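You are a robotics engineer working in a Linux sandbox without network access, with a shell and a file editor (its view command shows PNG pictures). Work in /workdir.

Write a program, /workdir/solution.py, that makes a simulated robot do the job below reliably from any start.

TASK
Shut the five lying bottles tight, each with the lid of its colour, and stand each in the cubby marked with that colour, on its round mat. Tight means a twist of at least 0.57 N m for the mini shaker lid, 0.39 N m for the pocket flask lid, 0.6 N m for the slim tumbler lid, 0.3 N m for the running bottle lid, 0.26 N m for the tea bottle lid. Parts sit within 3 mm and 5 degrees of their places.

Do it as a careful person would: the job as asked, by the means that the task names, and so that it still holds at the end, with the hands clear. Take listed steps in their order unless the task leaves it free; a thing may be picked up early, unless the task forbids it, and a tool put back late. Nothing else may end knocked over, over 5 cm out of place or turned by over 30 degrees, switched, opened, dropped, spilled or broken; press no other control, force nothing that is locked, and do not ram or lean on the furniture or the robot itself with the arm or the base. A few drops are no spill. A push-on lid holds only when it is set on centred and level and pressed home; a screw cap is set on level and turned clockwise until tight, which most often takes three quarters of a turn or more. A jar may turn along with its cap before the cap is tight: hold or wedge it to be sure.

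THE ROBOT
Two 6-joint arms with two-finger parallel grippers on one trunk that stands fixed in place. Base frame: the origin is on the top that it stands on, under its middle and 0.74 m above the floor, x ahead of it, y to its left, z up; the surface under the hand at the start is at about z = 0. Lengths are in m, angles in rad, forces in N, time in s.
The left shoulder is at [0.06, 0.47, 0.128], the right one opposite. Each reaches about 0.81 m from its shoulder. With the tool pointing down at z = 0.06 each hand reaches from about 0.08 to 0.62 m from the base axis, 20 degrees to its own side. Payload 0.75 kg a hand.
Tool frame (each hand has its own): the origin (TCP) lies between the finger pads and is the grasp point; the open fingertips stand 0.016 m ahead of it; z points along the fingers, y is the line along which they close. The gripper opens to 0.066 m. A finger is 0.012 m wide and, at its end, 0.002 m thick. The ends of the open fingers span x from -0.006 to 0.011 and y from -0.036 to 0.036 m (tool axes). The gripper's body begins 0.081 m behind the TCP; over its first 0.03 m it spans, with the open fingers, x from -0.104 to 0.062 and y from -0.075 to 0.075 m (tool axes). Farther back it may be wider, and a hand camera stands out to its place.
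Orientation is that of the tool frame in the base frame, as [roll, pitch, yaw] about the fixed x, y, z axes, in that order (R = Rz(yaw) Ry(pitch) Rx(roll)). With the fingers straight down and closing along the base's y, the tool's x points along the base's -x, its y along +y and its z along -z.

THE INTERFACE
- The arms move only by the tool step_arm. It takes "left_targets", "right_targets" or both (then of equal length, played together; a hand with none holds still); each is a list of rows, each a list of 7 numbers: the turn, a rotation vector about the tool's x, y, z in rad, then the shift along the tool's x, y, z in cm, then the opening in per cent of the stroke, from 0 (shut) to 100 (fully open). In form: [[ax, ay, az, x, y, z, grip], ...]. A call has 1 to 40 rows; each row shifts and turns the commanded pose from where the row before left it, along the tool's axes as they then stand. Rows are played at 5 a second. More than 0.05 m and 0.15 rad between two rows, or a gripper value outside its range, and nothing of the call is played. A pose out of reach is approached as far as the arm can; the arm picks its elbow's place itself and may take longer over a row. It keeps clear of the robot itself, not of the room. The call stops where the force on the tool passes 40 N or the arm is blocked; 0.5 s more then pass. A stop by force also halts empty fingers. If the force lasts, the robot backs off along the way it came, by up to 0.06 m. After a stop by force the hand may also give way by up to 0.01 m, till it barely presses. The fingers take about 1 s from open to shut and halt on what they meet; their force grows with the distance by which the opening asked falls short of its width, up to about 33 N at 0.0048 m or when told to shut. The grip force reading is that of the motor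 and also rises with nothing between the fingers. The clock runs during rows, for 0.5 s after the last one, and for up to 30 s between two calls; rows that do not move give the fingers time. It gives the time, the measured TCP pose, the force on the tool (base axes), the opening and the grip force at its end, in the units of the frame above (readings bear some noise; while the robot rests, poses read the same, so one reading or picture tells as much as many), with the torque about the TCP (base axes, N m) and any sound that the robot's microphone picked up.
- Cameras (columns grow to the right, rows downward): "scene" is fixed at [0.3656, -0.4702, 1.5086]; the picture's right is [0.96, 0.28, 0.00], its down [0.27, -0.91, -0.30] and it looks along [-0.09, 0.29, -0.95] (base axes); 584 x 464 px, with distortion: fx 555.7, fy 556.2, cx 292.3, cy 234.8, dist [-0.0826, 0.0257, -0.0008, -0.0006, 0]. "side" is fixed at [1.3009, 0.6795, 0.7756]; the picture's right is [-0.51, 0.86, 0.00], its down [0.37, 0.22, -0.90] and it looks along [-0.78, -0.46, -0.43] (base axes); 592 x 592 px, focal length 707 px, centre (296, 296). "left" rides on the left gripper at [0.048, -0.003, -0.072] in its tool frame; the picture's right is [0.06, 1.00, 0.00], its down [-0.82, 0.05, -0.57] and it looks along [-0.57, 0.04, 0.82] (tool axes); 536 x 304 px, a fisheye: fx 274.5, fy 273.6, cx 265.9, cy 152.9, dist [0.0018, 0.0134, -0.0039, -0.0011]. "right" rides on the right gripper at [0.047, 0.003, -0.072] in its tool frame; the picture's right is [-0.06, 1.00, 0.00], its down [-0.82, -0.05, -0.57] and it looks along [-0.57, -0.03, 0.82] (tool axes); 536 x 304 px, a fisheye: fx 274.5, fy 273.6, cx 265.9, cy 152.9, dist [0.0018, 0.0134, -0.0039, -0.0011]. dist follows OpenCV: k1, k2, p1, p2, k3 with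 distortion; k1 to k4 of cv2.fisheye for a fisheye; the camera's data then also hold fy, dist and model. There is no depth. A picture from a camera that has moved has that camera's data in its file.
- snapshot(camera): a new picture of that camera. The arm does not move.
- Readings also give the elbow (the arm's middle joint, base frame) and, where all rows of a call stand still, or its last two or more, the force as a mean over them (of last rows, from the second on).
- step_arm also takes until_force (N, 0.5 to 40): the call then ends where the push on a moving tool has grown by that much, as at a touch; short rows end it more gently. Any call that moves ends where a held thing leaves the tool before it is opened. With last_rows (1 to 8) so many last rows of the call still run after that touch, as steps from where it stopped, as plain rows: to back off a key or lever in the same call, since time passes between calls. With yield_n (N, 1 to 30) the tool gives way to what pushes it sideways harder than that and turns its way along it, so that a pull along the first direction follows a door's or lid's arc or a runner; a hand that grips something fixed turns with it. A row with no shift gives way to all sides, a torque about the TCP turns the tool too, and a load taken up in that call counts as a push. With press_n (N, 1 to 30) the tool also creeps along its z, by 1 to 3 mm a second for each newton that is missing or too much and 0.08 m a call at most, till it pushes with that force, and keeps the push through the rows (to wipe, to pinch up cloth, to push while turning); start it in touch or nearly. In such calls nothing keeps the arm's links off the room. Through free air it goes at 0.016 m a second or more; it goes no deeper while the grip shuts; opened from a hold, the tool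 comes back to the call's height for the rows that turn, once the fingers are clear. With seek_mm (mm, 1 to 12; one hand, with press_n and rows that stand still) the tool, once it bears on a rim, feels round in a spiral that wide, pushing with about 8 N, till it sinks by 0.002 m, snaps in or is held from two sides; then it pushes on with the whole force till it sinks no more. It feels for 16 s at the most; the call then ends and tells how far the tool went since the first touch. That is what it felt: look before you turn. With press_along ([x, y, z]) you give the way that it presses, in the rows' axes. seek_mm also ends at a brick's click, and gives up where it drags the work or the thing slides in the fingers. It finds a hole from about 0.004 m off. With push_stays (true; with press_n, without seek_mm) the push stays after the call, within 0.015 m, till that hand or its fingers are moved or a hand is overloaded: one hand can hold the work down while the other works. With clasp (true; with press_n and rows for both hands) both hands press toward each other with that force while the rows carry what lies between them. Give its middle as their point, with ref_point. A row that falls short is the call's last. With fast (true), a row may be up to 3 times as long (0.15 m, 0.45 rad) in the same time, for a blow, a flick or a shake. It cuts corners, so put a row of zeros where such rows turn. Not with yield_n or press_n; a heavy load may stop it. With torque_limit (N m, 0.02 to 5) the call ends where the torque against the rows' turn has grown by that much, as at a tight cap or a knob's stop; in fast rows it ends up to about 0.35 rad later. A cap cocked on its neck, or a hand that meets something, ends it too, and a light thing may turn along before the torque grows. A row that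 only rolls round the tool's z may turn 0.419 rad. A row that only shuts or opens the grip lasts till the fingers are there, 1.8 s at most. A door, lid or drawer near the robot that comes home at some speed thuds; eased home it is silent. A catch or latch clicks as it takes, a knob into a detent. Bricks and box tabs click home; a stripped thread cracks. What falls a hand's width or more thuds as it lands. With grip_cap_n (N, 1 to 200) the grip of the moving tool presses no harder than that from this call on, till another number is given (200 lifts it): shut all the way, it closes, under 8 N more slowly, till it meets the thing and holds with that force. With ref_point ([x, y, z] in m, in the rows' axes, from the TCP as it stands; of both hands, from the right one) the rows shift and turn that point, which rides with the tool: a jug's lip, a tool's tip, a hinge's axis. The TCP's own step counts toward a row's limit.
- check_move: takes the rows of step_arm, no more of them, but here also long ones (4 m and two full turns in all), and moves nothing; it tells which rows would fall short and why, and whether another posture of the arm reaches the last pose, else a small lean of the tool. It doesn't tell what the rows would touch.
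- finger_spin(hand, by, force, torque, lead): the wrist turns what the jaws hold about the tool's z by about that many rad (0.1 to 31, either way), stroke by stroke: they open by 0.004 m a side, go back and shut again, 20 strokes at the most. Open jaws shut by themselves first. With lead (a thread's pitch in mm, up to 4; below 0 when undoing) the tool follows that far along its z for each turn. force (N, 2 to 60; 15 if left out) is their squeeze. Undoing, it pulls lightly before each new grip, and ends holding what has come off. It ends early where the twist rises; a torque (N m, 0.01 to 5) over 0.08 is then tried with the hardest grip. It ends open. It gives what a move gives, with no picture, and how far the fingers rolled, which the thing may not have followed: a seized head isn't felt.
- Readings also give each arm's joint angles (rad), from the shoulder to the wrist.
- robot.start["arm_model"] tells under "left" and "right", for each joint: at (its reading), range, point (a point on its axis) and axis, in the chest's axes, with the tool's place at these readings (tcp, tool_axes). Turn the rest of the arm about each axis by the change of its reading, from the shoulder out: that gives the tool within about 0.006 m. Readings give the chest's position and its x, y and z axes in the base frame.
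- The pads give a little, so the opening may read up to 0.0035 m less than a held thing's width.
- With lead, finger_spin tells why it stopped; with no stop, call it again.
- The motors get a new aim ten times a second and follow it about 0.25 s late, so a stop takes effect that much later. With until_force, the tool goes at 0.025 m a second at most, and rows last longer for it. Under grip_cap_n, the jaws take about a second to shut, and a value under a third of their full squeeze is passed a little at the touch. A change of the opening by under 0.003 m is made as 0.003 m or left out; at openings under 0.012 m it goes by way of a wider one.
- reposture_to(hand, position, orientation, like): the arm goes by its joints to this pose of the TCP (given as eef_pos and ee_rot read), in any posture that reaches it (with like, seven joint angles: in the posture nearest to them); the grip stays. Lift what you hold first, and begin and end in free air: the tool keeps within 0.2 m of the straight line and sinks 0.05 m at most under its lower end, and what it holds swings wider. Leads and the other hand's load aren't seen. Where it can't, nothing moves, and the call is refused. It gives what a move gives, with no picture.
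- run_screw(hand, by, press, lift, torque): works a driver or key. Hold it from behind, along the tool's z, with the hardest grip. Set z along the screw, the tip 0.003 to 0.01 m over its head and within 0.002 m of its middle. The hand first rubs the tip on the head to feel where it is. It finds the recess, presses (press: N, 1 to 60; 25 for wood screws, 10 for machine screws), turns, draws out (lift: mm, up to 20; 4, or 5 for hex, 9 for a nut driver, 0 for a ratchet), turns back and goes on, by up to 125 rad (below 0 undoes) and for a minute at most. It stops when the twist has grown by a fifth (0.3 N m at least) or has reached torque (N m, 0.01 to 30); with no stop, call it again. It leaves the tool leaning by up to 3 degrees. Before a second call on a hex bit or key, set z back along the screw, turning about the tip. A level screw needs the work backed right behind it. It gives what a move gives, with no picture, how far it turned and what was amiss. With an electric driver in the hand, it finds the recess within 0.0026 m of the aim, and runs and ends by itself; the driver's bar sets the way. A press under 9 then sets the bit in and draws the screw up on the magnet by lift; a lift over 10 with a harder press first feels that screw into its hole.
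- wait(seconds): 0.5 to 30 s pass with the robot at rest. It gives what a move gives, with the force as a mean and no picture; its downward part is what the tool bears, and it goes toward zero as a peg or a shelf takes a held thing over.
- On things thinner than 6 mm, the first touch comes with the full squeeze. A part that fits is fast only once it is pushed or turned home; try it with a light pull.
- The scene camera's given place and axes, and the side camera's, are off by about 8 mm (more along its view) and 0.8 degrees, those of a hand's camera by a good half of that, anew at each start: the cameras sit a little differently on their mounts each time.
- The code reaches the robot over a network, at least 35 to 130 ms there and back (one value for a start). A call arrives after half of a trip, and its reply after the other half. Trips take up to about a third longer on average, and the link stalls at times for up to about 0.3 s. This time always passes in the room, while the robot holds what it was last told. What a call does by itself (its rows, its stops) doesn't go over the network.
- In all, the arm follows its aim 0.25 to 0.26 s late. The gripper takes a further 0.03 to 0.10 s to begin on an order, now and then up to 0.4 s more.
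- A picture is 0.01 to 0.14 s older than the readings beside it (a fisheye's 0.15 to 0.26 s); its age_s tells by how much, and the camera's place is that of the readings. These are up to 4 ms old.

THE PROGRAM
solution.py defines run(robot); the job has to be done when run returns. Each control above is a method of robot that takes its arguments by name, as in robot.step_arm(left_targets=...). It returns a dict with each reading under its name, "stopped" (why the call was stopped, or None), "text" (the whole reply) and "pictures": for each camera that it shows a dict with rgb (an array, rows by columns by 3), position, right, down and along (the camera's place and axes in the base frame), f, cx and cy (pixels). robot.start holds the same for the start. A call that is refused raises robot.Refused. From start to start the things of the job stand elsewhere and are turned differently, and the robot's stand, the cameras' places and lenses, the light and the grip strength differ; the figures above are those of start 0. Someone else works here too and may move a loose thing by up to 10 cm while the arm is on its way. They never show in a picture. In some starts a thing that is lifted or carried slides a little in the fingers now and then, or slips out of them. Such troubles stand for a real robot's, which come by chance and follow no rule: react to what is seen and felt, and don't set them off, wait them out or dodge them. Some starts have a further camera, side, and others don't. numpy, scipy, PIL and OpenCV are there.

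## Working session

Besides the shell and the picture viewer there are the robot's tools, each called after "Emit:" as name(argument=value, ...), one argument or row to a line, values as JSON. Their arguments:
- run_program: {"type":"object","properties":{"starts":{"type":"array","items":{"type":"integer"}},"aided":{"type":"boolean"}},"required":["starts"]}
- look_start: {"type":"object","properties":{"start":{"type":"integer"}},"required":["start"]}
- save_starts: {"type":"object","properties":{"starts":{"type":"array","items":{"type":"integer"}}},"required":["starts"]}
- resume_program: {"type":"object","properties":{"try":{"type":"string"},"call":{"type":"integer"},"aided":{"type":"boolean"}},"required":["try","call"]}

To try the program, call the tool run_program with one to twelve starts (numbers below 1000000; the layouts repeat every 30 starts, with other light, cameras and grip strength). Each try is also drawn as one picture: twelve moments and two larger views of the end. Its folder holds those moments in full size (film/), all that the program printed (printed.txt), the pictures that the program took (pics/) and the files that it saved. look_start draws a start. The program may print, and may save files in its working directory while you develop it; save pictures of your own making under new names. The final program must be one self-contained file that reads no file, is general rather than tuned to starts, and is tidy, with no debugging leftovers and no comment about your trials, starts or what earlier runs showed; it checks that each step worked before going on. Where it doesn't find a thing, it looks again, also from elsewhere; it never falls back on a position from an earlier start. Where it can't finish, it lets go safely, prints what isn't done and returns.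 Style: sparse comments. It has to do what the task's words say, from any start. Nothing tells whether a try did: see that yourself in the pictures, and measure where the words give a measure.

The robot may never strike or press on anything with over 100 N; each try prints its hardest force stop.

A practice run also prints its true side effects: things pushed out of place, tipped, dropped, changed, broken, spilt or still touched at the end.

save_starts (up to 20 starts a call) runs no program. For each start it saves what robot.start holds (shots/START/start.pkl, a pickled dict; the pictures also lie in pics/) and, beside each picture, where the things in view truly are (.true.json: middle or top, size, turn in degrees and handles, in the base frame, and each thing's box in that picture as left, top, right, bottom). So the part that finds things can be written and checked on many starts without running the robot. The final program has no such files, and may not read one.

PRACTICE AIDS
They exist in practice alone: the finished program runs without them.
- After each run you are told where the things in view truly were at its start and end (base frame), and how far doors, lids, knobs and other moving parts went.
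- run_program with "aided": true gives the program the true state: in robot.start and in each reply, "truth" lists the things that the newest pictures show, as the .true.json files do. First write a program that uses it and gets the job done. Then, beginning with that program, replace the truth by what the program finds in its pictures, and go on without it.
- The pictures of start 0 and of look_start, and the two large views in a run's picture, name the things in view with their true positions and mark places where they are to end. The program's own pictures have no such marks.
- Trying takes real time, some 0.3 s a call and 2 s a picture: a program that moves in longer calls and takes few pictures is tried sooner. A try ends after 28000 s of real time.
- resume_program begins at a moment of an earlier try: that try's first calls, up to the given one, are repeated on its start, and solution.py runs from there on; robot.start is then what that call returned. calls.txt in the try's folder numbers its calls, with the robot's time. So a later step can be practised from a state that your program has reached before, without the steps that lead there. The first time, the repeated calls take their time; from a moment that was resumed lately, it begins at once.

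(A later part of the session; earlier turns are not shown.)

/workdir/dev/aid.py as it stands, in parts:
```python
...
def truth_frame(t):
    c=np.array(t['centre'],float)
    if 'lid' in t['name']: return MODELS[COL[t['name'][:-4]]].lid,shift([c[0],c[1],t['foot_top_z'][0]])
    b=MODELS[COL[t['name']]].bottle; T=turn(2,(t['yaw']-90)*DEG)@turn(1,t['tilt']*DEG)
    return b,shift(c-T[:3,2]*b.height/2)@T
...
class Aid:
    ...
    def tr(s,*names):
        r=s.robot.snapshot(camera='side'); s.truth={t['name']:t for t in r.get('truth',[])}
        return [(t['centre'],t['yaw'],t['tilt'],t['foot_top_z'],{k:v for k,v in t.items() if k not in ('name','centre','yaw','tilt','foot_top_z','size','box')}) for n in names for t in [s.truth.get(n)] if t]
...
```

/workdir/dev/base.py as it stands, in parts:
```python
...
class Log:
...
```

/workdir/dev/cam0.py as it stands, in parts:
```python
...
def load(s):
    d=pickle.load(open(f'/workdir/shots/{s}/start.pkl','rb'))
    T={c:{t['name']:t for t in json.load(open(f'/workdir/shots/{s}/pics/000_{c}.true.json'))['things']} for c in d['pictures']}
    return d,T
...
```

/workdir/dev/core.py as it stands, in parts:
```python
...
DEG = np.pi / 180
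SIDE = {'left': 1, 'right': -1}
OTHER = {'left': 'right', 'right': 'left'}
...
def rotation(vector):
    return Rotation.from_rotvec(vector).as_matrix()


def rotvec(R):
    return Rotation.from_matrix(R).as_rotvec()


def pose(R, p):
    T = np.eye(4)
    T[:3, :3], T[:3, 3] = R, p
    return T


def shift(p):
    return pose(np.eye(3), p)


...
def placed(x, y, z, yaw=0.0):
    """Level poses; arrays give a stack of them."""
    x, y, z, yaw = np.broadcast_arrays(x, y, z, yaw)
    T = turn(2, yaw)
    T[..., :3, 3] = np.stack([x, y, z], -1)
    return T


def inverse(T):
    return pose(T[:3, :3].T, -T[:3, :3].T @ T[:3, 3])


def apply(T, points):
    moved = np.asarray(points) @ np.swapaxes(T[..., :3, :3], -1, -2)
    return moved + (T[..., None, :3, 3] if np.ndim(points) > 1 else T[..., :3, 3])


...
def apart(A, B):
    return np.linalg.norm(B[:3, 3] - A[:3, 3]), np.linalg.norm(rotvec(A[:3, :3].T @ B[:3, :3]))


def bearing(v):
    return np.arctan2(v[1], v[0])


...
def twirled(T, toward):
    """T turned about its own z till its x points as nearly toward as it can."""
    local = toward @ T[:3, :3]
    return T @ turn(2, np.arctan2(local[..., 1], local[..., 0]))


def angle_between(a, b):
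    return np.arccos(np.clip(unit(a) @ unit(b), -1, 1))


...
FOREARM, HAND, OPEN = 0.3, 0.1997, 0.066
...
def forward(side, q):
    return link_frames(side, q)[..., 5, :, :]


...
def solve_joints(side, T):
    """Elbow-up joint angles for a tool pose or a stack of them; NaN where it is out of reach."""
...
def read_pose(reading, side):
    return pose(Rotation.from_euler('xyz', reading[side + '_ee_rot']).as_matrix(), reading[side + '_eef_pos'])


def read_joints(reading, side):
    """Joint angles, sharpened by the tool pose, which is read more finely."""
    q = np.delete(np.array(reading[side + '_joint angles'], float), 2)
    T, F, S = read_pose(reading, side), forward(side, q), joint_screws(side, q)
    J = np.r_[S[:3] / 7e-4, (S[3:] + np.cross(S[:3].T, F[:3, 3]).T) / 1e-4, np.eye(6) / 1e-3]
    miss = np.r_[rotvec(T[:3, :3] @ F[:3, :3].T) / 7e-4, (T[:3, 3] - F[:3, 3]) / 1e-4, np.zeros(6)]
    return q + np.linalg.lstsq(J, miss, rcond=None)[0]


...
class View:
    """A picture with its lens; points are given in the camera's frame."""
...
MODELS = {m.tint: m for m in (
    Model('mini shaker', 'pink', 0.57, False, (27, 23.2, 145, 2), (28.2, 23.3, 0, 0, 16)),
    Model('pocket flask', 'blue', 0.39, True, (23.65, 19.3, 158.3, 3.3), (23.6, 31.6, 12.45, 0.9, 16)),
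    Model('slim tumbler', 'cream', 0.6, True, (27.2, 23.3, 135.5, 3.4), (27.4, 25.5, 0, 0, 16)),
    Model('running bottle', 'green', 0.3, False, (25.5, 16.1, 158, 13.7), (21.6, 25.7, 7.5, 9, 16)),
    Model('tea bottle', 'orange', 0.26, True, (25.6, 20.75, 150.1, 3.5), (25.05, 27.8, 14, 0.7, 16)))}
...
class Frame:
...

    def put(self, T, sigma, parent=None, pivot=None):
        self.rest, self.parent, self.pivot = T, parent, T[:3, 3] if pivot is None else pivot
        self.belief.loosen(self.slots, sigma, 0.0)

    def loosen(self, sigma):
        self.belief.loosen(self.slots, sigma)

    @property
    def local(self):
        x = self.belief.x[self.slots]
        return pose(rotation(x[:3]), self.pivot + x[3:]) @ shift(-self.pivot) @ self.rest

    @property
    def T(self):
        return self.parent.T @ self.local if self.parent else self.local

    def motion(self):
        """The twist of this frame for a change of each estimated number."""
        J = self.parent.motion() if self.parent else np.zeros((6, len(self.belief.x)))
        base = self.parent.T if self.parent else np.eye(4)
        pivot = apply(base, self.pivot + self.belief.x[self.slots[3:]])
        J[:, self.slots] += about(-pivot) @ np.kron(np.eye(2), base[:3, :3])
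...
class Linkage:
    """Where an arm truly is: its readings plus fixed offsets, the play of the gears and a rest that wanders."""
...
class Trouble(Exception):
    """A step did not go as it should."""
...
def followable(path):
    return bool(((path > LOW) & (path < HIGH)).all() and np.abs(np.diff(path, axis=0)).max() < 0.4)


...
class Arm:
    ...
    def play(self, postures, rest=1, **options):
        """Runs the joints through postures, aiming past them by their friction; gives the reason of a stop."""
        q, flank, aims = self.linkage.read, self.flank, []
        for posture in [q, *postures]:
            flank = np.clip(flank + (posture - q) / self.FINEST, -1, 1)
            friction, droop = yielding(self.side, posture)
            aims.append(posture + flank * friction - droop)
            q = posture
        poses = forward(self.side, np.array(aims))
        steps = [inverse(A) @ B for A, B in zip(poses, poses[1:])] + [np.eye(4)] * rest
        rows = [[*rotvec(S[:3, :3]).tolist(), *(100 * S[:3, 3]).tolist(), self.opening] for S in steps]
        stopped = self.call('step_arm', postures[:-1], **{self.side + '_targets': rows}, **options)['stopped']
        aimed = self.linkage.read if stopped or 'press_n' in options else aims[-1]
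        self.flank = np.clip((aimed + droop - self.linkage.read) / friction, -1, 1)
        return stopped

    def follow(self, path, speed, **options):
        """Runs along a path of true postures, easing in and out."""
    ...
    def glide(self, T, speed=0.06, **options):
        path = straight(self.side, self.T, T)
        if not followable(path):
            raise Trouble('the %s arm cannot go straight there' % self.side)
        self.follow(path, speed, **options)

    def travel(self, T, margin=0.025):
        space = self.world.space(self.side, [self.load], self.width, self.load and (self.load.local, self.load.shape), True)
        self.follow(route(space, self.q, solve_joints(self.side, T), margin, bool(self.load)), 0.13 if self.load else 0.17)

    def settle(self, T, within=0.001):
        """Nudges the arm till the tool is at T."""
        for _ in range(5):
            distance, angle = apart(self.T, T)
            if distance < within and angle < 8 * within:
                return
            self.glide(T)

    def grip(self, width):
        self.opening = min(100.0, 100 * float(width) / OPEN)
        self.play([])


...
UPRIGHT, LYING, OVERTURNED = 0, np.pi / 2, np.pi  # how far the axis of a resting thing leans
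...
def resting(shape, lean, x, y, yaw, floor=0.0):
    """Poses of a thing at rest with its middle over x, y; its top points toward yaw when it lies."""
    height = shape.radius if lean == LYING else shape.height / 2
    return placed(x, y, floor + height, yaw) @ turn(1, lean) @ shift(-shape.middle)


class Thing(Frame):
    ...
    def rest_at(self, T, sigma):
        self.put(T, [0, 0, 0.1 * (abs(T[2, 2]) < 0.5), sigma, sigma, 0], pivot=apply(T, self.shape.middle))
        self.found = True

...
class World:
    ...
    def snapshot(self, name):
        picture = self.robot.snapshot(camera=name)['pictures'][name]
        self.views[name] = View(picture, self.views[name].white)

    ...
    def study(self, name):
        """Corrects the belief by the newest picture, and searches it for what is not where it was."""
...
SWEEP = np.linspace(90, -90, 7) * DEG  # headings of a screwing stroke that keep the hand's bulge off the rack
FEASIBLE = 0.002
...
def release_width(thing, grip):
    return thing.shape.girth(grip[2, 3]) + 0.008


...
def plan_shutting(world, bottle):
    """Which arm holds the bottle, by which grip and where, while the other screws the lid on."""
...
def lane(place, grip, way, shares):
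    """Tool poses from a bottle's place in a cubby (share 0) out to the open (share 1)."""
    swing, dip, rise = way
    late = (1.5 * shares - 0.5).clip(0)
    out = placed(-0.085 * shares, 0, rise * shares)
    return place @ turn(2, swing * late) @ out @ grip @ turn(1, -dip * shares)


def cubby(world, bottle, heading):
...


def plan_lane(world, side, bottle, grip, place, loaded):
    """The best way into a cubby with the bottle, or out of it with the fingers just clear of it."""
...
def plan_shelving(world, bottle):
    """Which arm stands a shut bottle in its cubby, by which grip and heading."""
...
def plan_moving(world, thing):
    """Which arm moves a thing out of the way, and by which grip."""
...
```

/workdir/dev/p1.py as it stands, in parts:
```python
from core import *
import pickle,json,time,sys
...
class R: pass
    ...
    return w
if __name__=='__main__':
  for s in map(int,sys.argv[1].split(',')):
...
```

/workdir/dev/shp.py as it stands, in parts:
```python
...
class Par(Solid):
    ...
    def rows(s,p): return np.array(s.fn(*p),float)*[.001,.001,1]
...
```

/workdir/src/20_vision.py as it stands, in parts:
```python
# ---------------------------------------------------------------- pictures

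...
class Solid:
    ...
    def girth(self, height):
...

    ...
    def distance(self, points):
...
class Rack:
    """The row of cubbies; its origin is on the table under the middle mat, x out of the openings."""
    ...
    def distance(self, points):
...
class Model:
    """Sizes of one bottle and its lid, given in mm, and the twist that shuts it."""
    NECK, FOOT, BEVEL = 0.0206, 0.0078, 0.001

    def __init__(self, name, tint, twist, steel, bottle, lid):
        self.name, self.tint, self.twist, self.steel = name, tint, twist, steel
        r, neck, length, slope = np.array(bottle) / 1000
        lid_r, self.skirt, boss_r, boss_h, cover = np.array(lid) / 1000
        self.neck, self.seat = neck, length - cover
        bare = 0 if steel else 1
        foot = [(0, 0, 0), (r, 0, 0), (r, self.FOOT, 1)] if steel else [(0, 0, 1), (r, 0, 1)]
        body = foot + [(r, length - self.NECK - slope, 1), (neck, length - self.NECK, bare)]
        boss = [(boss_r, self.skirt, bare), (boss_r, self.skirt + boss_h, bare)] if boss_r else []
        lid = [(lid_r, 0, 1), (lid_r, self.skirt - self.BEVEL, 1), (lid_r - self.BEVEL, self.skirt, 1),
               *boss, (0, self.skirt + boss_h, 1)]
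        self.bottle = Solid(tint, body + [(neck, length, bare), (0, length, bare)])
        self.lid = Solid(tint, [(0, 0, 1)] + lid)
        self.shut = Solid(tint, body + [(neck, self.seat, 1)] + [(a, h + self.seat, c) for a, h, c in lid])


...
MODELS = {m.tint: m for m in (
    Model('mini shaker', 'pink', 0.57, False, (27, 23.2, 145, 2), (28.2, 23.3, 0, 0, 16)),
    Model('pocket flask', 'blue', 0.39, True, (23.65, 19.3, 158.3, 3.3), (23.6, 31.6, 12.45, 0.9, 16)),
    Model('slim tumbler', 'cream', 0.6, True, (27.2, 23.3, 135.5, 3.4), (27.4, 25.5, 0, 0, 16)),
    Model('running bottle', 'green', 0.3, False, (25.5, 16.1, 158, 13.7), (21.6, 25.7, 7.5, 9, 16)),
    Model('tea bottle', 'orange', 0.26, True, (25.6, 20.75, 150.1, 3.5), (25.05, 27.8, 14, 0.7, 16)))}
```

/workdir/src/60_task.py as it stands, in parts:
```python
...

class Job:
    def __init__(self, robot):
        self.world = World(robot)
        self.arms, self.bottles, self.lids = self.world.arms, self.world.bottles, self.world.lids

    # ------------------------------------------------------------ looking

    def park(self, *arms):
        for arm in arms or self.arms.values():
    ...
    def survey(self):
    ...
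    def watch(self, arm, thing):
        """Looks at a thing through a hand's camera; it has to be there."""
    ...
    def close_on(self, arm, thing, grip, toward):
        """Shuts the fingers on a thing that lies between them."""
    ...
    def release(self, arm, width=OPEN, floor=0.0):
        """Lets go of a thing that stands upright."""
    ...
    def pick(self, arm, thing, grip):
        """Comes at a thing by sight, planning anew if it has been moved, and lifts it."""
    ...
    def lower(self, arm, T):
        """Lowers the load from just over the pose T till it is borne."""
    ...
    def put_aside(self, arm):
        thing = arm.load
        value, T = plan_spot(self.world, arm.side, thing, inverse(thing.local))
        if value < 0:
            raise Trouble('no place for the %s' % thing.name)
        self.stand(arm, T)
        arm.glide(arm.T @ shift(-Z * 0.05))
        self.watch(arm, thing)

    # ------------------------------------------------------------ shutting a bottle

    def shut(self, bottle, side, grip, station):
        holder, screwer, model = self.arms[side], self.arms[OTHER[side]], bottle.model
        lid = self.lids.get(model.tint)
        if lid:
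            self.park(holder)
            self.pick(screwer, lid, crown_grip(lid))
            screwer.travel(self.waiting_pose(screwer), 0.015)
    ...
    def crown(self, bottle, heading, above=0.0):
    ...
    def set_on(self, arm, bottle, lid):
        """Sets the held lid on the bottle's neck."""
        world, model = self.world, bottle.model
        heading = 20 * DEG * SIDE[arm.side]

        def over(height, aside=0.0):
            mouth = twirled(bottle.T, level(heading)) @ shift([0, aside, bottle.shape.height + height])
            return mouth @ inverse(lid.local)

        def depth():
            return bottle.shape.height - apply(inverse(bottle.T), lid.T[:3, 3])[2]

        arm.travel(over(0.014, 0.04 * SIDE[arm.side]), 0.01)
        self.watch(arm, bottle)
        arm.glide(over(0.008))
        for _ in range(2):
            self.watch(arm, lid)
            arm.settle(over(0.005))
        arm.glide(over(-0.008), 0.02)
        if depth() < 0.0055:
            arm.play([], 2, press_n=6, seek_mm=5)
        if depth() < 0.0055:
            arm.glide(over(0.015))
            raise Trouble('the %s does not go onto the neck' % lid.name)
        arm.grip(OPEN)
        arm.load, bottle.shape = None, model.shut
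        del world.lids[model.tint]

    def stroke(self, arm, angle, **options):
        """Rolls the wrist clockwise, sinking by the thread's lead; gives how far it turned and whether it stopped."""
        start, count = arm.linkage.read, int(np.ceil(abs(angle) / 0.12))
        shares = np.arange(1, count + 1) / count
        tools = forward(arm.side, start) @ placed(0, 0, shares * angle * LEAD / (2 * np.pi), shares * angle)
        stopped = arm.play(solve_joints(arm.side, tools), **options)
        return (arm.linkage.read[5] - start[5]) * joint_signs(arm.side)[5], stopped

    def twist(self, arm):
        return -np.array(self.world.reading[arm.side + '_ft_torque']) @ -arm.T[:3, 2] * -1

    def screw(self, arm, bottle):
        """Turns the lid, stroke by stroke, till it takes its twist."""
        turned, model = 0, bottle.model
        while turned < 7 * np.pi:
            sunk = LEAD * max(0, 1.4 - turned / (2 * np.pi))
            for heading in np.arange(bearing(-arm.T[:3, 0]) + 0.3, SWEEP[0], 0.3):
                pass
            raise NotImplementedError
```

```bash
cd /workdir; python3 - <<'EOF'
p='src/60_task.py'; s=open(p).read()
a=s.index("        arm.grip(OPEN)\n        arm.load, bottle.shape = None, model.shut")
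s=s[:a]+'''        arm.load, bottle.shape = None, model.shut
        del world.lids[model.tint]

    def screw(self, arm, bottle):
        """Turns the lid clockwise, stroke by stroke, till it takes its twist."""
        model, turned, idle, firm = bottle.model, 0, [], 0
        while turned < 7 * np.pi and firm < 3:
            if arm.opening:
                arm.roll(bearing(-arm.T[:3, 0]) - SWEEP[0], 0.35)
                arm.settle(self.crown(bottle, SWEEP[0], max(0, model.travel - model.lead * turned) - 0.002), 0.002)
                arm.grip(0)
                if abs(arm.width + 0.001 - 2 * model.lid.radius) > 0.004:
                    raise Trouble('the %s hand did not get hold of the %s lid' % (arm.side, model.name))
            start = bearing(-arm.T[:3, 0])
            stopped = arm.roll(start - SWEEP[-1], 0.13, model.lead, torque_limit=0.15)
            turned += start - bearing(-arm.T[:3, 0])
            print('stroke', round(turned, 2), arm.twist, stopped)
            if not stopped:
                idle.append(arm.twist)
            else:
                taken = self.tighten(arm, 1.3 * model.twist, min(idle, default=0.2))
                bottle.tight = taken >= 1.3 * model.twist
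                firm += taken > 0.5 * model.twist
            arm.grip(OPEN)
            if bottle.tight:
                return
        raise Trouble('the %s lid does not get tight' % model.name)

    def tighten(self, arm, twist, idle):
        """Inches on till the twist beyond the wrist's own friction is reached; gives the most that was felt."""
        felt = [0]
        while len(felt) < 18 and felt[-1] < twist:
            arm.roll(0.025, 0.013)
            felt.append(arm.twist - idle)
        print('inch', np.round(felt, 2), idle)
        return max(felt)

    # ------------------------------------------------------------ standing a bottle in its cubby

    def off_mat(self, bottle):
        return np.linalg.norm((bottle.T - cubby(self.world, bottle, 0))[:2, 3])

    def slide(self, arm, place, grip, way, start, end):
        path = solve_joints(arm.side, lane(place, grip, way, np.linspace(start, end, 9)))
        if not followable(path):
            raise Trouble('the %s arm cannot follow the way to the cubby' % arm.side)
        arm.follow(path, 0.04)

    def shelve(self, bottle, side, grip, heading):
        world, arm = self.world, self.arms[side]

        def hover():
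            return shift(Z * 0.004) @ cubby(world, bottle, heading)

        self.park(self.arms[OTHER[side]])
        self.pick(arm, bottle, grip)
        room, way = plan_lane(world, side, bottle, inverse(bottle.local), hover(), True)
        if room < -0.003:
            raise Trouble('the way to the %s cubby is not free' % bottle.model.tint)
        arm.travel(lane(hover(), inverse(bottle.local), way, np.ones(1))[0], 0.012)
        for start, end in ((1, 0.8), (0.8, 0.4), (0.4, 0)):
            self.watch(arm, bottle)
            self.slide(arm, hover(), inverse(bottle.local), way, start, end)
        for attempt in range(4):
            self.watch(arm, bottle)
            arm.settle(hover() @ inverse(bottle.local))
            self.lower(arm, cubby(world, bottle, heading))
            self.release(arm, release_width(bottle, grip), Rack.FLOOR)
            self.watch(arm, bottle)
            place = twirled(bottle.T, hover()[:3, 0])
            out = plan_lane(world, side, bottle, grip, place, False)[1]
            self.slide(arm, place, grip, out, 0, 0.6)
            self.watch(arm, bottle)
            print('off mat', (bottle.T - cubby(self.world, bottle, 0))[:2, 3] * 1000)
            if self.off_mat(bottle) < 0.0016 + 0.0003 * attempt or attempt == 3:
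                break
            self.slide(arm, twirled(bottle.T, hover()[:3, 0]), grip, out, 0.6, 0)
            self.close_on(arm, bottle, grip, hover()[:3, 0])
            arm.glide(shift(Z * 0.004) @ arm.T)
        self.slide(arm, place, grip, out, 0.6, 1)
        self.watch(arm, bottle)
        bottle.shelved = True
        arm.grip(OPEN)

    # ------------------------------------------------------------ choosing what to do

    def next_step(self):
        world = self.world
        pending = [bottle for bottle in self.bottles.values() if bottle.found and not bottle.shelved]
        shut = [bottle for bottle in pending if bottle.tight]
        for bottle in sorted(shut, key=lambda b: abs(b.middle[1])):
            if bottle.lean == UPRIGHT:
                score, plan = plan_shelving(world, bottle)
                if score > FEASIBLE:
                    return self.shelve, plan
        for bottle in shut:
            if bottle.lean != UPRIGHT or abs(bottle.middle[1]) < 0.3 and bottle.moves < 3:
                score, plan = plan_moving(world, bottle)
                if score > 0:
                    return self.move, plan
        ready = [b for b in pending if not b.tight and (b.model.tint not in self.lids or self.lids[b.model.tint].found)]
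        score, plan = max((plan_shutting(world, bottle) for bottle in ready), key=lambda p: p[0], default=(-1, None))
        print('shutting', score)
        if score > 0.005:
            return self.shut, plan
        awkward = [thing for thing in world.things if not thing.shelved and thing.moves < 3]
        for thing in sorted(awkward, key=lambda t: 0.2 * t.moves + abs(t.middle[1])):
            value, move = plan_moving(world, thing)
            if value > 0 and (score < FEASIBLE or not thing.moves):
                return self.move, move
        if score > FEASIBLE:
            return self.shut, plan
        raise Trouble('nothing more is in sight and within reach')

    def let_go(self):
        """Sets down whatever is still held and takes both hands out of the way."""
        for arm in sorted(self.arms.values(), key=lambda arm: -arm.T[2, 3]):
            thing = arm.load
            if thing and arm.width < 0.02:
                thing.rest_at(resting(thing.shape, thing.lean, *thing.middle[:2], 0), 0.1)
                arm.load, thing.found = None, False
            elif thing and thing.lean == UPRIGHT and thing.T[2, 3] < 0.004:
                self.release(arm)
            elif thing:
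                self.put_aside(arm)
            arm.grip(OPEN)
            self.park(arm)

    def work(self):
        fresh = False
        for _ in range(12):
            try:
                self.let_go()
                self.survey()
                while not all(bottle.shelved for bottle in self.bottles.values()):
                    step, plan = self.next_step()
                    print('STEP', step.__name__, plan[0].name, plan[1], self.world.reading['clock'])
                    step(*plan)
                return
            except (Trouble, self.world.robot.Refused) as trouble:
                print('Setback:', trouble)


def run(robot):
    job = Job(robot)
    job.work()
    job.let_go()
    for bottle in job.bottles.values():
        if not bottle.shelved:
            print('Not done: the %s is not %s.' % (bottle.name, 'in its cubby' if bottle.tight else 'shut and in its cubby'))
'''
open(p,'w').write(s)

p='src/40_motion.py'; s=open(p).read()
s+='''
    def roll(self, angle, step, lead=0.0, **options):
        """Turns the wrist clockwise by steps, sinking by lead for each radian; gives the reason of a stop."""
        angles = np.linspace(0, angle, 2 + int(abs(angle) / step))[1:]
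        postures = solve_joints(self.side, forward(self.side, self.linkage.read) @ placed(0, 0, lead * angles, angles))
        if not followable(np.vstack([self.linkage.read, postures])):
            raise Trouble('the %s wrist cannot turn that far' % self.side)
        return self.play(postures, **options)
'''
s=s.replace('''    @property
    def force(self):
        return np.array(self.world.reading[self.side + '_contact_force'])
''','''    @property
    def twist(self):
        """The torque against a clockwise roll."""
        return -self.T[:3, 2] @ self.world.reading[self.side + '_ft_torque']
''')
s=s.replace("rows = [[*rotvec(S[:3, :3]).tolist(), *(100 * S[:3, 3]).tolist(), self.opening] for S in steps]","rows = [np.r_[rotvec(S[:3, :3]), 100 * S[:3, 3], self.opening].round(6).tolist() for S in steps]")
open(p,'w').write(s)
p='src/20_vision.py'; s=open(p).read()
s=s.replace("    NECK, FOOT, BEVEL = 0.0206, 0.0078, 0.001\n","    NECK, FOOT, BEVEL = 0.0206, 0.0078, 0.001\n    lead, travel = 0.004 / (2 * np.pi), 0.006  # how far the lid sinks in a radian, and in all\n")
open(p,'w').write(s)
p='src/50_scene.py'; s=open(p).read()
s=s.replace('''    @property
    def middle(self):
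        return apply(self.T''','''    @property
    def name(self):
        return self.model.name + ' lid' * (self.shape is self.model.lid)

    @property
    def middle(self):
        return apply(self.T''')
open(p,'w').write(s)
EOF
python3 dev/build.py; cat > dev/sim.py <<'EOF'
"""kinematic dry run: perfect arms, no vision"""
import core
from core import *
import pickle,json,time,sys,glob
from aid import truth_frame
from p1 import world
class Fake:
    class Refused(Exception): pass
    def __init__(s,start): s.start=start; s.r={k:v for k,v in start.items() if k!='pictures'}; s.cmd={h:read_pose(start,h) for h in SIDE}; s.n=0; s.turn=0; s.low=1
    def step_arm(s,**kw):
        h='left' if 'left_targets' in kw else 'right'; rows=kw[h+'_targets']; assert 1<=len(rows)<=40,len(rows); r=dict(s.r); r['stopped']=None; s.n+=1; a=s.job.arms[h]
        for row in rows:
            assert np.linalg.norm(row[3:6])<=5 and (np.linalg.norm(row[:3])<=.15 or abs(row[2])<.419 and not any(row[:2]+row[3:6])),row
            s.cmd[h]=s.cmd[h]@pose(rotation(row[:3]),np.array(row[3:6])/100); r['clock']+=.2
            if 'torque_limit' in kw:
                s.turn+=row[2]
                if s.turn>9: r['stopped']='torque'; s.turn=0; break
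        T=s.cmd[h]
        if a.load and a.load.lean==UPRIGHT:
            z=(T@a.load.local)[2,3]; fl=.012*(a.load.T[0,3]<s.job.world.rack.T[0,3]+.05 and abs(a.load.T[1,3])<.35)
            T=s.cmd[h]=shift(Z*max(0,fl-z))@T
        r['clock']+=.5; r[h+'_eef_pos']=T[:3,3]; r[h+'_ee_rot']=Rotation.from_matrix(T[:3,:3]).as_euler('xyz'); r[h+'_joint angles']=np.insert(solve_joints(h,T),2,0)
        g=rows[-1][6]*.00066; r[h+'_ft_torque']=[0,0,1.2 if len(rows)==3 else .17]
        if g==0:
            t=min(s.job.world.things,key=lambda t:t.shape.distance(apply(inverse(t.T),T[:3,3]))); g=t.shape.girth(apply(inverse(t.T),T[:3,3])[2]) if not a.load else r[h+'_width']
        r[h+'_width']=g; s.r=r; return r
core.yielding=lambda side,q:(np.full(6,1e-9),np.zeros(6)); Linkage.PLAY=np.zeros(6)
out=[]
def say(*a):
    if a[0] in('STEP','Setback:'): out.append(' '.join(map(str,a[1:4 if a[0]=='STEP' else 9])).replace('running bottle','G').replace('mini shaker','P').replace('pocket flask','B').replace('slim tumbler','C').replace('tea bottle','O').replace(' left','<').replace(' right','>').replace(' lid','l'))
    if a[0]=='shutting': out.append('(%.0f)'%(a[1]*1000))
core.print=say
def make(s):
    w0=world(s); w0.study('scene'); p=w0.rack.T[:2,3]; p=[min((.164,.214),key=lambda v:abs(v-p[0])),min((0,.05),key=lambda v:abs(v-p[1]))]
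    f=Fake(w0.robot.start); j=Job(f); f.job=j; w=j.world; w.belief.x[:]=0; w.rack.shape=w0.rack.shape; w.rack.put(shift([*p,0]),np.zeros(6))
    w1=world(s)
    for t,u in zip(w.wanted,w1.wanted): t.rest_at(u.T,.001)
    w.look=lambda n:{}; w.snapshot=w.study=lambda n:{}
    return j,f,p
if __name__=='__main__':
  for s in map(int,sys.argv[1].split(',')):
    t0=time.time(); out.clear(); j,f,p=make(s); Job.SETBACKS=3
    try: j.work()
    except Exception as e:
        import traceback; traceback.print_exc()
    print(s,p,'OK' if all(b.shelved for b in j.bottles.values()) else 'FAIL','calls',f.n,'t %.0f cpu %.0f'%(f.r['clock'],time.time()-t0),', '.join(out),flush=True)
EOF
sed -i 's/for _ in range(12):\n            try/XX/; s/^class Job:/class Job:\n    SETBACKS = 12\n/; s/        for _ in range(12):/        for _ in range(self.SETBACKS):/; /fresh = False/d' src/60_task.py; python3 dev/build.py; cd dev; OMP_NUM_THREADS=1 timeout 500 python3 sim.py 0
```

```text
0 [0.214, 0.05] FAIL calls 89 t 201 cpu 23 (18), shut B<, the> hand did not get hold of the Bl, (18), shut B<, the> hand did not get hold of the Bl, (18), shut B<, the> hand did not get hold of the Bl
```

```bash
cd /workdir/dev; sed -i 's/g=t.shape.girth(apply(inverse(t.T),T\[:3,3\])\[2\]) if/g=t.shape.girth(min(apply(inverse(t.T),T[:3,3])[2],t.model.seat+t.model.skirt-.003)) if/' sim.py; (OMP_NUM_THREADS=1 timeout 550 python3 sim.py 0,2,4 > /tmp/a.txt 2>&1 & OMP_NUM_THREADS=1 timeout 550 python3 sim.py 1,3,6 > /tmp/b.txt 2>&1; wait); cat /tmp/a.txt /tmp/b.txt
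```

```text
0 [0.214, 0.05] OK calls 308 t 634 cpu 30 (18), shut B<, shelve B>, (18), shut P>, shelve P<, (19), shut O>, shelve O<, (17), shut C>, shelve C<, (-1000), move Gl>, (18), shut G<, shelve G>
2 [0.214, 0] OK calls 332 t 682 cpu 36 (20), shut B<, move B>, (13), shut C>, shelve C<, shelve B>, (20), shut O>, shelve O<, (-1000), move Pl<, (20), shut P>, shelve P<, (-1000), move Gl>, (20), shut G<, shelve G>
4 [0.214, 0.05] OK calls 335 t 715 cpu 39 (18), shut B<, move B>, (14), shut O>, shelve O<, shelve B>, (14), shut C>, shelve C<, (-1000), move Pl<, (14), shut P>, shelve P<, (-1000), move Gl<, (10), shut G<, shelve G>
1 [0.214, 0] OK calls 309 t 645 cpu 31 (20), shut P>, shelve P<, (20), shut O>, shelve O<, (20), shut B<, shelve B>, (20), shut C>, shelve C<, (-1000), move Gl>, (20), shut G<, shelve G>
3 [0.214, 0] OK calls 298 t 613 cpu 28 (20), shut G<, shelve G>, (20), shut B<, shelve B>, (19), shut O>, shelve O<, (14), shut C>, shelve C<, (12), shut P>, shelve P<
6 [0.164, 0] OK calls 298 t 619 cpu 33 (20), shut P>, shelve P<, (21), shut O>, shelve O<, (21), shut B<, shelve B>, (21), shut C>, shelve C<, (12), shut G<, shelve G>
```

```bash
cd /workdir; cat > dev/wrap.py <<'EOF'
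"""dev harness: logs, overlays, errors against the truth, saved states"""
import core, pickle, time, builtins, traceback
from core import *
from base import Log
from aid import truth_frame,diff
np.set_printoptions(precision=2,suppress=True,linewidth=200)
G={}
def note(*a): builtins.print(G['r'].n,*a,file=G['f'],flush=True)
def say(*a):
    note(*a)
    if a[0] in ('STEP','Setback:') or str(a[0]).startswith('Not'): builtins.print(G['r'].n,*[str(x)[:150] for x in a])
    if a[0]=='Setback:': note(traceback.format_exc(limit=-4))
core.print=say
def short(t): return t.shape.tint[:2]+('L' if t.shape is t.model.lid else 'S' if t.shape is t.model.shut else '') if hasattr(t,'model') else 'rack'
_snap=World.snapshot
def snap(w,name):
    res=w.robot.snapshot(camera=name); w.views[name]=View(res['pictures'][name],w.views[name].white); G['truth']={t['name']:t for t in res.get('truth',[])}
World.snapshot=snap
_study=World.study
def study(w,name):
    T0=w.cameras[name].T; S=_study(w,name); out=[]
    for t,x in S.items():
        if x.support+x.against<8: continue
        e=''; tr=G.get('truth',{}).get(getattr(t,'name',0))
        if tr and t.found:
            sh,T=truth_frame(tr)
            if 'lid' in t.name: T=shift([*tr['centre'][:2],tr['foot_top_z'][0]])
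            e='(%.0f,%.0f,%.0f'%tuple((t.T-T)[:3,3]*1000)+('|%.0fd)'%(angle_between(t.T[:3,2],T[:3,2])/DEG) if angle_between(t.T[:3,2],T[:3,2])>1.5*DEG else ')')
        out.append('%s%s:%d/%d%s'%(short(t),'*'*bool(t.parent),x.support,x.against,e))
    note('look',name,'d%.1f'%(apart(T0,w.cameras[name].T)[0]*1000),' '.join(out),' '.join('MISS '+short(t) for t in w.wanted if not t.found))
    if S: np.save('dbg_%03d.npy'%w.robot.n,np.vstack([np.c_[x.pixels,np.where(x.sure<.3,0,1+(np.abs(x.miss)>1))] for x in S.values()]))
    return S
World.study=study
def save(job):
    r=job.world.robot; job.world.robot=None; pickle.dump(job,open('w_%03d.pkl'%r.n,'wb')); job.world.robot=r
def trace(cls,name,keep=False):
    f=getattr(cls,name)
    def g(s,*a,**k):
        note('>',name,*[getattr(x,'side',None) or short(x) for x in a if isinstance(x,(Arm,Thing))])
        if keep: save(s)
        return f(s,*a,**k)
    g.__name__=name; setattr(cls,name,g)
for n in ('pick','stand','close_on','release','put_aside','let_go','survey'): trace(Job,n)
for n in ('next_step','set_on','screw'): trace(Job,n,True)
def start(robot):
    G['r']=Log(robot); G['f']=open('debug.txt','w'); G['t']=time.time(); return G['r']
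def resume(robot,run,n):
    r=start(robot); r.n=n; job=pickle.load(open('/workdir/runs/%s/w_%03d.pkl'%(run,n),'rb')); job.world.robot=r
    for t in job.world.wanted:
        m=MODELS[t.model.tint]; t.shape=m.lid if t.shape is t.model.lid else m.shut if t.shape is t.model.shut else m.bottle; t.model=m
    return job
def steps(job,count=99):
    while count and not all(b.shelved for b in job.bottles.values()):
        step,plan=job.next_step(); say('STEP',step.__name__,plan[0].name,plan[1]); step(*plan); count-=1
def full(robot,setbacks=3):
    Job.SETBACKS=setbacks; core.run(start(robot)); builtins.print('end',G['r'].n,G['r'].last['clock'],'real %.0f'%(time.time()-G['t']))
EOF
cat > solution.py <<'EOF'
import sys; sys.path.insert(0,'/workdir/dev')
from wrap import *
def run(robot): full(robot,1)
EOF
```

```text
(no output)
```

Emit:
run_program(
  starts=[0],
  aided=true,
)

```text
start 0: the program ran to its end; ended at 881 s after 512 calls; force stops 0; side effects: none; picture: runs/017_start0/film.png
truly, at the start (base frame, m): mini shaker middle [0.358, -0.395, 0.028], turned 95.0 degrees; pocket flask middle [0.397, 0.337, 0.024], turned 95.0 degrees; slim tumbler middle [0.408, -0.161, 0.027], turned 103.0 degrees; running bottle middle [0.332, 0.479, 0.027], turned 101.0 degrees; tea bottle middle [0.372, -0.262, 0.026], turned 93.0 degrees; mini shaker lid middle [0.35, 0.063, 0.015], turned 98.0 degrees; pocket flask lid middle [0.422, -0.07, 0.016], turned 97.0 degrees; slim tumbler lid middle [0.328, 0.161, 0.014], turned 100.0 degrees; running bottle lid middle [0.451, 0.048, 0.018], turned 98.0 degrees; tea bottle lid middle [0.384, 0.258, 0.014], turned 94.0 degrees
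truly, at the end (base frame, m): mini shaker middle [0.216, 0.178, 0.085], turned 142.0 degrees; pocket flask middle [0.214, -0.206, 0.091], turned 23.0 degrees; slim tumbler middle [0.215, 0.307, 0.08], turned 96.0 degrees; running bottle middle [0.332, 0.479, 0.027], turned 101.0 degrees; tea bottle middle [0.203, 0.049, 0.087], turned 136.0 degrees; mini shaker lid middle [0.216, 0.178, 0.156], turned -105.0 degrees; pocket flask lid middle [0.214, -0.206, 0.17], turned -162.0 degrees; slim tumbler lid middle [0.215, 0.307, 0.145], turned 57.0 degrees; running bottle lid middle [0.451, 0.048, 0.018], turned 98.0 degrees; tea bottle lid middle [0.203, 0.049, 0.16], turned 125.0 degrees
15 STEP shut pocket flask left 40.8
97 STEP shelve pocket flask right 181.6
130 STEP shut mini shaker right 230.6
217 STEP shelve mini shaker left 392.9
253 STEP shut slim tumbler right 449.3
342 STEP shelve slim tumbler left 595.2
385 STEP shut tea bottle right 662.9
464 STEP shelve tea bottle left 795.8
509 Setback: the tea bottle is not where it should be
512 Not done: the running bottle is not shut and in its cubby.
512 Not done: the tea bottle is not in its cubby.
end 512 880.7 real 1571
```

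```bash
cd /workdir/runs/017_start0; awk '$1<=130' debug.txt | cut -c1-230
```

```text
0 > let_go
4 > survey
5 look scene d2.5 pi:45/2(18,3,-1) bl:43/0(18,3,-0) cr:38/0(19,3,0) gr:45/0(18,4,-2) or:42/0(19,3,-0) piL:27/0(17,2,1) blL:54/0(18,3,1) crL:19/5(17,2,1) grL:27/0(17,1,5) orL:53/0(17,4,1) 
7 look left d4.2 rack:38/0 bl:70/0(-0,-9,-0) gr:37/4(-5,-10,-2) piL:30/0(-1,-7,1) blL:38/0(-0,-7,1) crL:31/0(-0,-6,1) grL:14/0(-2,-4,5) orL:36/2(-1,-8,1) 
9 look left d4.5 bl:44/0(-4,-7,-0) cr:27/0(-4,-5,0) gr:58/0(-5,-6,-1) or:10/0(-5,-7,-0) piL:10/0(-5,-6,1) blL:58/0(-5,-6,1) grL:32/0(-7,-5,5) orL:55/2(-5,-6,1) 
12 look right d5.8 pi:66/0(-1,-4,-1) cr:37/0(-1,-3,0) or:48/1(-1,-4,-0) blL:59/0(-2,-4,1) 
14 look right d9.3 pi:60/0(2,-1,-1) cr:61/0(1,-1,0) or:57/0(1,-1,-0) piL:9/0(-0,-3,1) blL:55/1(0,-1,1) grL:28/0(-2,-2,5) orL:44/0(-1,-3,1) 
15 > next_step
15 shutting 0.019524590768999758
15 STEP shut pocket flask left 40.8
15 > pick right blL
17 look right d1.6 rack:42/0 piL:33/0(1,-1,1) blL:90/1(2,-0,1) crL:37/1(1,-1,0) grL:30/0(-0,-2,5) 
19 look right d1.0 rack:33/1 piL:30/0(1,-1,1) blL:100/5(2,-0,1) crL:25/0(1,-1,0) grL:36/0(0,-2,5) 
21 look right d0.7 piL:26/0(1,-1,1) blL:128/5(2,-0,1) grL:40/0(0,-2,5) 
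21 > close_on right blL
29 look right d1.2 rack:18/0 piL:21/0(1,-1,1) blL*:115/5(2,0,1) grL:47/0(1,-3,5) 
30 > pick left bl
32 look left d0.6 bl:71/0(2,-3,-0) gr:36/0(0,-3,-1) orL:41/0(1,-2,1) 
34 look left d0.3 bl:73/0(1,-3,-0) gr:34/0(-0,-2,-1) orL:47/0(1,-2,1) 
37 look left d0.8 bl:81/0(1,-3,-0) gr:12/2(-0,-2,-1) orL:63/4(0,-2,1) 
37 > close_on left bl
45 look left d1.4 bl*:66/0(1,-3,0) gr:29/0(-0,-2,-1) orL:70/0(0,-2,1) 
45 > stand left
47 look left d0.6 pi:9/4(3,0,-1) bl*:56/0(2,-3,-0) cr:15/1(3,0,0) or:14/0(3,0,-0) blL*:18/0(2,0,0) 
49 > release left
51 look left d1.8 pi:11/1(3,0,-1) bl:65/0(0,-2,0) cr:34/0(2,1,0) 
51 > close_on left bl
56 > set_on right bl blL
58 look right d2.3 rack:25/0 pi:27/0(3,-0,-1) bl*:20/0(0,-1,0) or:18/0(2,-0,-0) piL:12/2(-0,-1,1) blL*:83/4(0,-0,-1) orL:22/0(-1,-2,1) 
60 look right d1.7 rack:25/0 pi:26/0(4,-1,-1) bl*:26/0(1,-0,0) cr:17/0(3,1,0) or:19/1(3,-0,-0) piL:11/0(-0,-0,1) blL*:74/9(0,-0,-1) orL:40/0(-1,-1,1) 
64 look right d0.3 rack:25/0 pi:26/0(4,-1,-1) bl*:23/0(1,-0,1) cr:17/0(3,1,0) or:18/0(3,0,-0) piL:11/0(0,-0,1) blL*:70/8(1,-0,-0) orL:45/0(-1,-1,1) 
70 > screw right blS
71 stroke 1.22 0.1722316035862951 None
76 stroke 4.36 0.1304671110789389 None
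82 stroke 7.49 0.1602786212585408 None
87 stroke 9.54 -0.10928497805337514 stopped in row 18 (right hand): the torque grew by the amount asked; the commanded pose is now the measured one
92 inch [0.   0.21 0.31 0.2  0.36 0.53] 0.1304671110789389
94 > release left
97 look left d1.8 pi:11/3(4,-0,-1) blS:104/2(0,1,0) cr:30/1(3,1,0) or:17/1(3,0,-0) 
97 > next_step
97 STEP shelve pocket flask right 181.6
98 > pick right blS
100 look right d1.5 rack:46/1 blS:121/0(-0,0,0) cr:14/0(2,1,0) piL:36/1(-1,0,1) crL:37/0(-1,0,0) orL:57/0(-2,-0,1) 
102 look right d0.3 rack:43/0 blS:123/0(-0,0,0) cr:9/0(2,1,0) piL:36/1(-1,0,1) crL:38/0(-1,0,0) orL:58/0(-2,-0,1) 
105 look right d0.9 rack:19/0 blS:107/0(-1,0,0) piL:15/0(-1,0,1) crL:28/0(-1,0,0) grL:9/0(-2,-1,5) orL:61/0(-2,-0,1) 
105 > close_on right blS
112 look right d0.4 rack:13/0 blS*:100/0(-0,0,-1) crL:32/0(-1,0,0) orL:61/0(-2,-0,1) 
114 look right d0.8 rack:34/0 blS*:84/5(2,0,-2) cr:26/0(2,1,0) or:19/0(2,0,-0) 
116 look right d0.4 rack:22/2 blS*:74/9(2,-1,-1) cr:8/0(2,1,0) or:22/1(137,10,-0|179d) 
118 look right d0.4 rack:5/6 blS*:87/5(0,-1,-2) or:14/0(137,10,-0|179d) 
120 look right d0.4 rack:38/13 blS*:35/8(1,1,-2) 
123 > release right
125 look right d1.4 rack:41/8 blS:38/5(1,1,0) 
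127 look right d0.4 rack:40/0 blS:38/3(1,1,0) or:18/1(137,10,-0|179d) 
127 off mat [-0.12  0.34]
129 look right d0.3 rack:67/3 blS:10/0(1,1,0) cr:26/0(2,1,0) or:23/0(137,10,-0|179d) 
130 > next_step
130 shutting 0.016162131238638713
130 STEP shut mini shaker right 230.6
```

View /workdir/runs/017_start0/film.png

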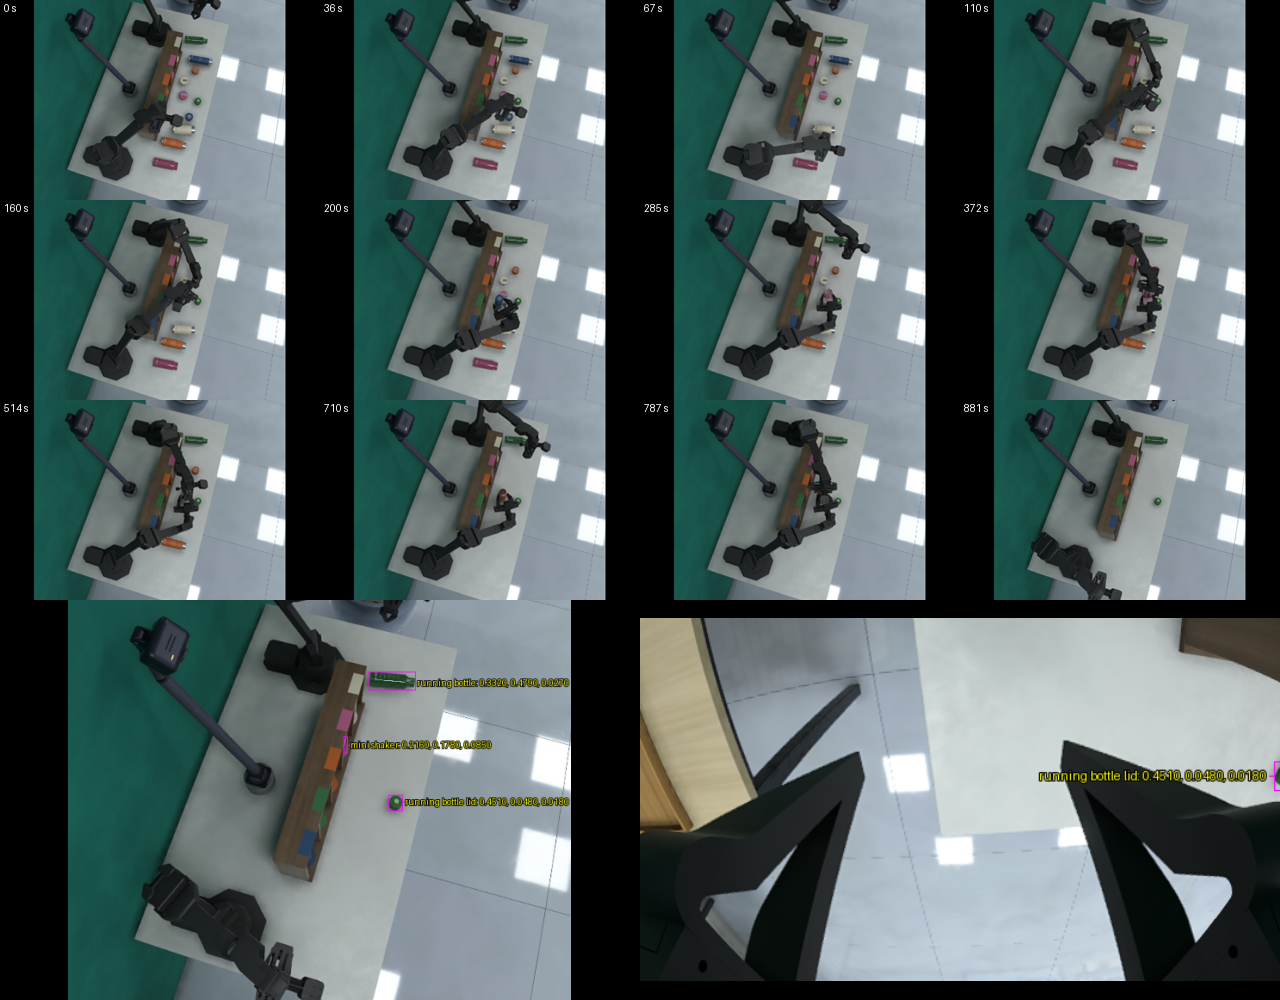

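```bash
cd /workdir/runs/017_start0; awk '$1>130 && $1<464' debug.txt | grep -E "stroke|inch|off mat|STEP|179d|\*.*d\)|MISS" | cut -c1-150 | sed 's/stopped in row.*asked.*/STOP/' | head -70; awk '$1>=464 || $1 !~ /^[0-9]+$/' debug.txt | cut -c1-200; head -5 calls.txt; python3 - <<'EOF'
import os,glob
f=sorted(glob.glob('dbg_*.npy')); t=[os.path.getmtime(x) for x in f]
print([(x[4:7],round(b-a)) for x,a,b in zip(f[1:],t,t[1:])][:45])
EOF
```

```text
149 look right d0.4 pi:95/0(3,-0,-1) or:25/0(137,11,-0|179d) 
151 look right d0.3 pi:95/2(3,-0,-1) or:11/0(137,11,-0|179d) 
154 look right d0.6 pi:61/12(3,0,-1) or:11/1(137,11,-0|179d) 
187 stroke 1.95 0.21063858225905732 None
194 stroke 5.09 0.22424449986582753 None
200 stroke 8.22 0.20122887311989449 None
205 stroke 10.54 -0.7393836602820991 STOP
212 inch [ 0.   -0.23  0.43  0.55  0.61  0.64  0.73  0.74] 0.20122887311989449
217 STEP shelve mini shaker left 392.9
220 look left d1.5 rack:34/1 piS:95/10(-2,1,-1) cr:32/2(1,1,0) or:14/0(137,10,-0|179d) crL:16/0(-1,-0,0) grL:35/1(-2,3,5) 
222 look left d0.7 rack:27/0 piS:91/9(-2,1,-1) cr:37/2(1,1,0) or:13/0(137,10,-0|179d) crL:11/0(-1,-0,0) grL:37/0(-2,3,5) 
226 look left d1.2 piS:81/12(-2,1,-1) cr:29/0(1,1,0) or:18/0(137,10,-0|179d) grL:17/0(-2,3,5) 
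233 look left d0.6 piS*:91/13(-1,1,-0) cr:27/1(1,1,0) or:19/0(137,10,-0|179d) grL:15/0(-2,3,5) 
250 off mat [ 0.88 -0.05]
253 STEP shut slim tumbler right 449.3
305 stroke 1.92 0.11357152760575112 None
311 stroke 5.06 0.1407223586023773 None
317 stroke 8.2 0.1786395400123663 None
321 stroke 10.99 -0.660424781981527 STOP
337 inch [0.   0.07 0.27 0.19 0.42 0.31 0.56 0.6  0.65 0.68 0.72 0.67 0.44 0.42 0.47 0.68 0.85] 0.11357152760575112
342 STEP shelve slim tumbler left 595.2
357 look left d0.3 crS*:125/0(-2,2,1|2d) 
359 look left d0.4 rack:47/0 crS*:128/0(30,14,-0|32d) gr:13/0(-4,-1,-1) 
361 look left d0.3 rack:27/0 crS*:131/1(26,8,-0|26d) gr:12/0(-4,-0,-1) 
363 look left d2.2 rack:7/1 piS:7/6(3,-10,-1) crS*:121/0(13,-2,2|14d) gr:9/0(-5,-0,-1) 
370 off mat [-1.74 -0.55]
382 off mat [1.44 0.54]
385 STEP shut tea bottle right 662.9
440 stroke 1.91 0.19088017362185983 None
445 stroke 5.05 0.18006482379939337 None
449 stroke 8.18 0.18144846084506178 None
456 stroke 11.05 -0.4470208477813802 STOP
459 inch [0.   0.01 0.3  0.34] 0.18006482379939337
464 look right d0.8 gr:34/0(-5,0,-1) orS:71/3(-2,-0,0) grL:9/3(-6,-19,5) 
464 > next_step
464 STEP shelve tea bottle left 795.8
465 > pick left orS
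467 look left d1.6 rack:64/0 orS:144/0(-2,0,0) grL:14/0(-4,2,5) 
469 look left d0.3 rack:59/0 orS:150/1(-2,0,0) grL:17/0(-4,2,5) 
472 look left d0.6 rack:58/0 orS:171/1(-2,-0,0) grL:16/0(-4,2,5) 
472 > close_on left orS
478 look left d0.1 rack:45/0 orS*:176/0(-3,1,0|2d) 
480 look left d1.1 rack:64/1 piS:2/15(2,-12,-1) blS:11/0(1,-1,0) orS*:162/4(26,27,1|30d) grL:12/0(-4,1,5) 
482 look left d1.3 rack:46/0 piS:4/5(2,-12,-1) blS:16/0(1,-1,0) orS*:155/7(22,16,0|23d) 
484 look left d0.3 rack:14/0 piS:1/6(2,-12,-1) orS*:144/10(13,4,1|12d) 
486 look left d1.2 rack:48/0 orS*:12/8(-0,-2,1) 
492 > release left
494 look left d1.0 rack:55/0 piS:12/0(2,-12,-1) orS:18/15(-1,-1,0) 
496 look left d1.1 rack:62/1 piS:9/4(2,-11,-1) blS:10/1(1,-1,0) orS:44/1(-1,-1,0) 
496 off mat [1.53 0.7 ]
497 > close_on left orS
502 look left d0.9 rack:44/0 orS*:33/14(12,1,-0|4d) 
506 > release left
508 look left d0.7 rack:31/0 piS:15/0(1,-11,-1) orS:23/62(11,1,0) 
509 look left d0.2 rack:32/0 piS:14/0(1,-11,-1) orS:18/56(11,1,0) 
509 Setback: the tea bottle is not where it should be
509 Traceback (most recent call last):
  File "/workdir/dev/core.py", line 1673, in work
    step(*plan)
    ~~~~^^^^^^^
  File "/workdir/dev/core.py", line 1605, in shelve
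    self.watch(arm, bottle)
    ~~~~~~~~~~^^^^^^^^^^^^^
  File "/workdir/dev/core.py", line 1385, in watch
    raise Trouble('the %s is not where it should be' % thing.name)
core.Trouble: the tea bottle is not where it should be

509 > let_go
512 Not done: the running bottle is not shut and in its cubby.
512 Not done: the tea bottle is not in its cubby.
1 0.9 s step_arm
2 4.6 s step_arm
3 5.4 s step_arm
4 7.5 s step_arm
5 7.8 s snapshot
[('007', 12), ('009', 5), ('012', 10), ('014', 6), ('017', 13), ('019', 2), ('021', 3), ('029', 12), ('032', 16), ('034', 3), ('037', 6), ('045', 15), ('047', 20), ('051', 8), ('058', 25), ('060', 6), ('064', 9), ('097', 136), ('100', 13), ('102', 3), ('105', 5), ('112', 11), ('114', 10), ('116', 4), ('118', 5), ('120', 4), ('125', 9), ('127', 4), ('129', 3), ('133', 13), ('135', 3), ('138', 4), ('146', 11), ('149', 14), ('151', 3), ('154', 6), ('160', 13), ('162', 21), ('166', 13), ('174', 23), ('176', 6), ('182', 13), ('217', 176), ('220', 16), ('222', 3)]
```

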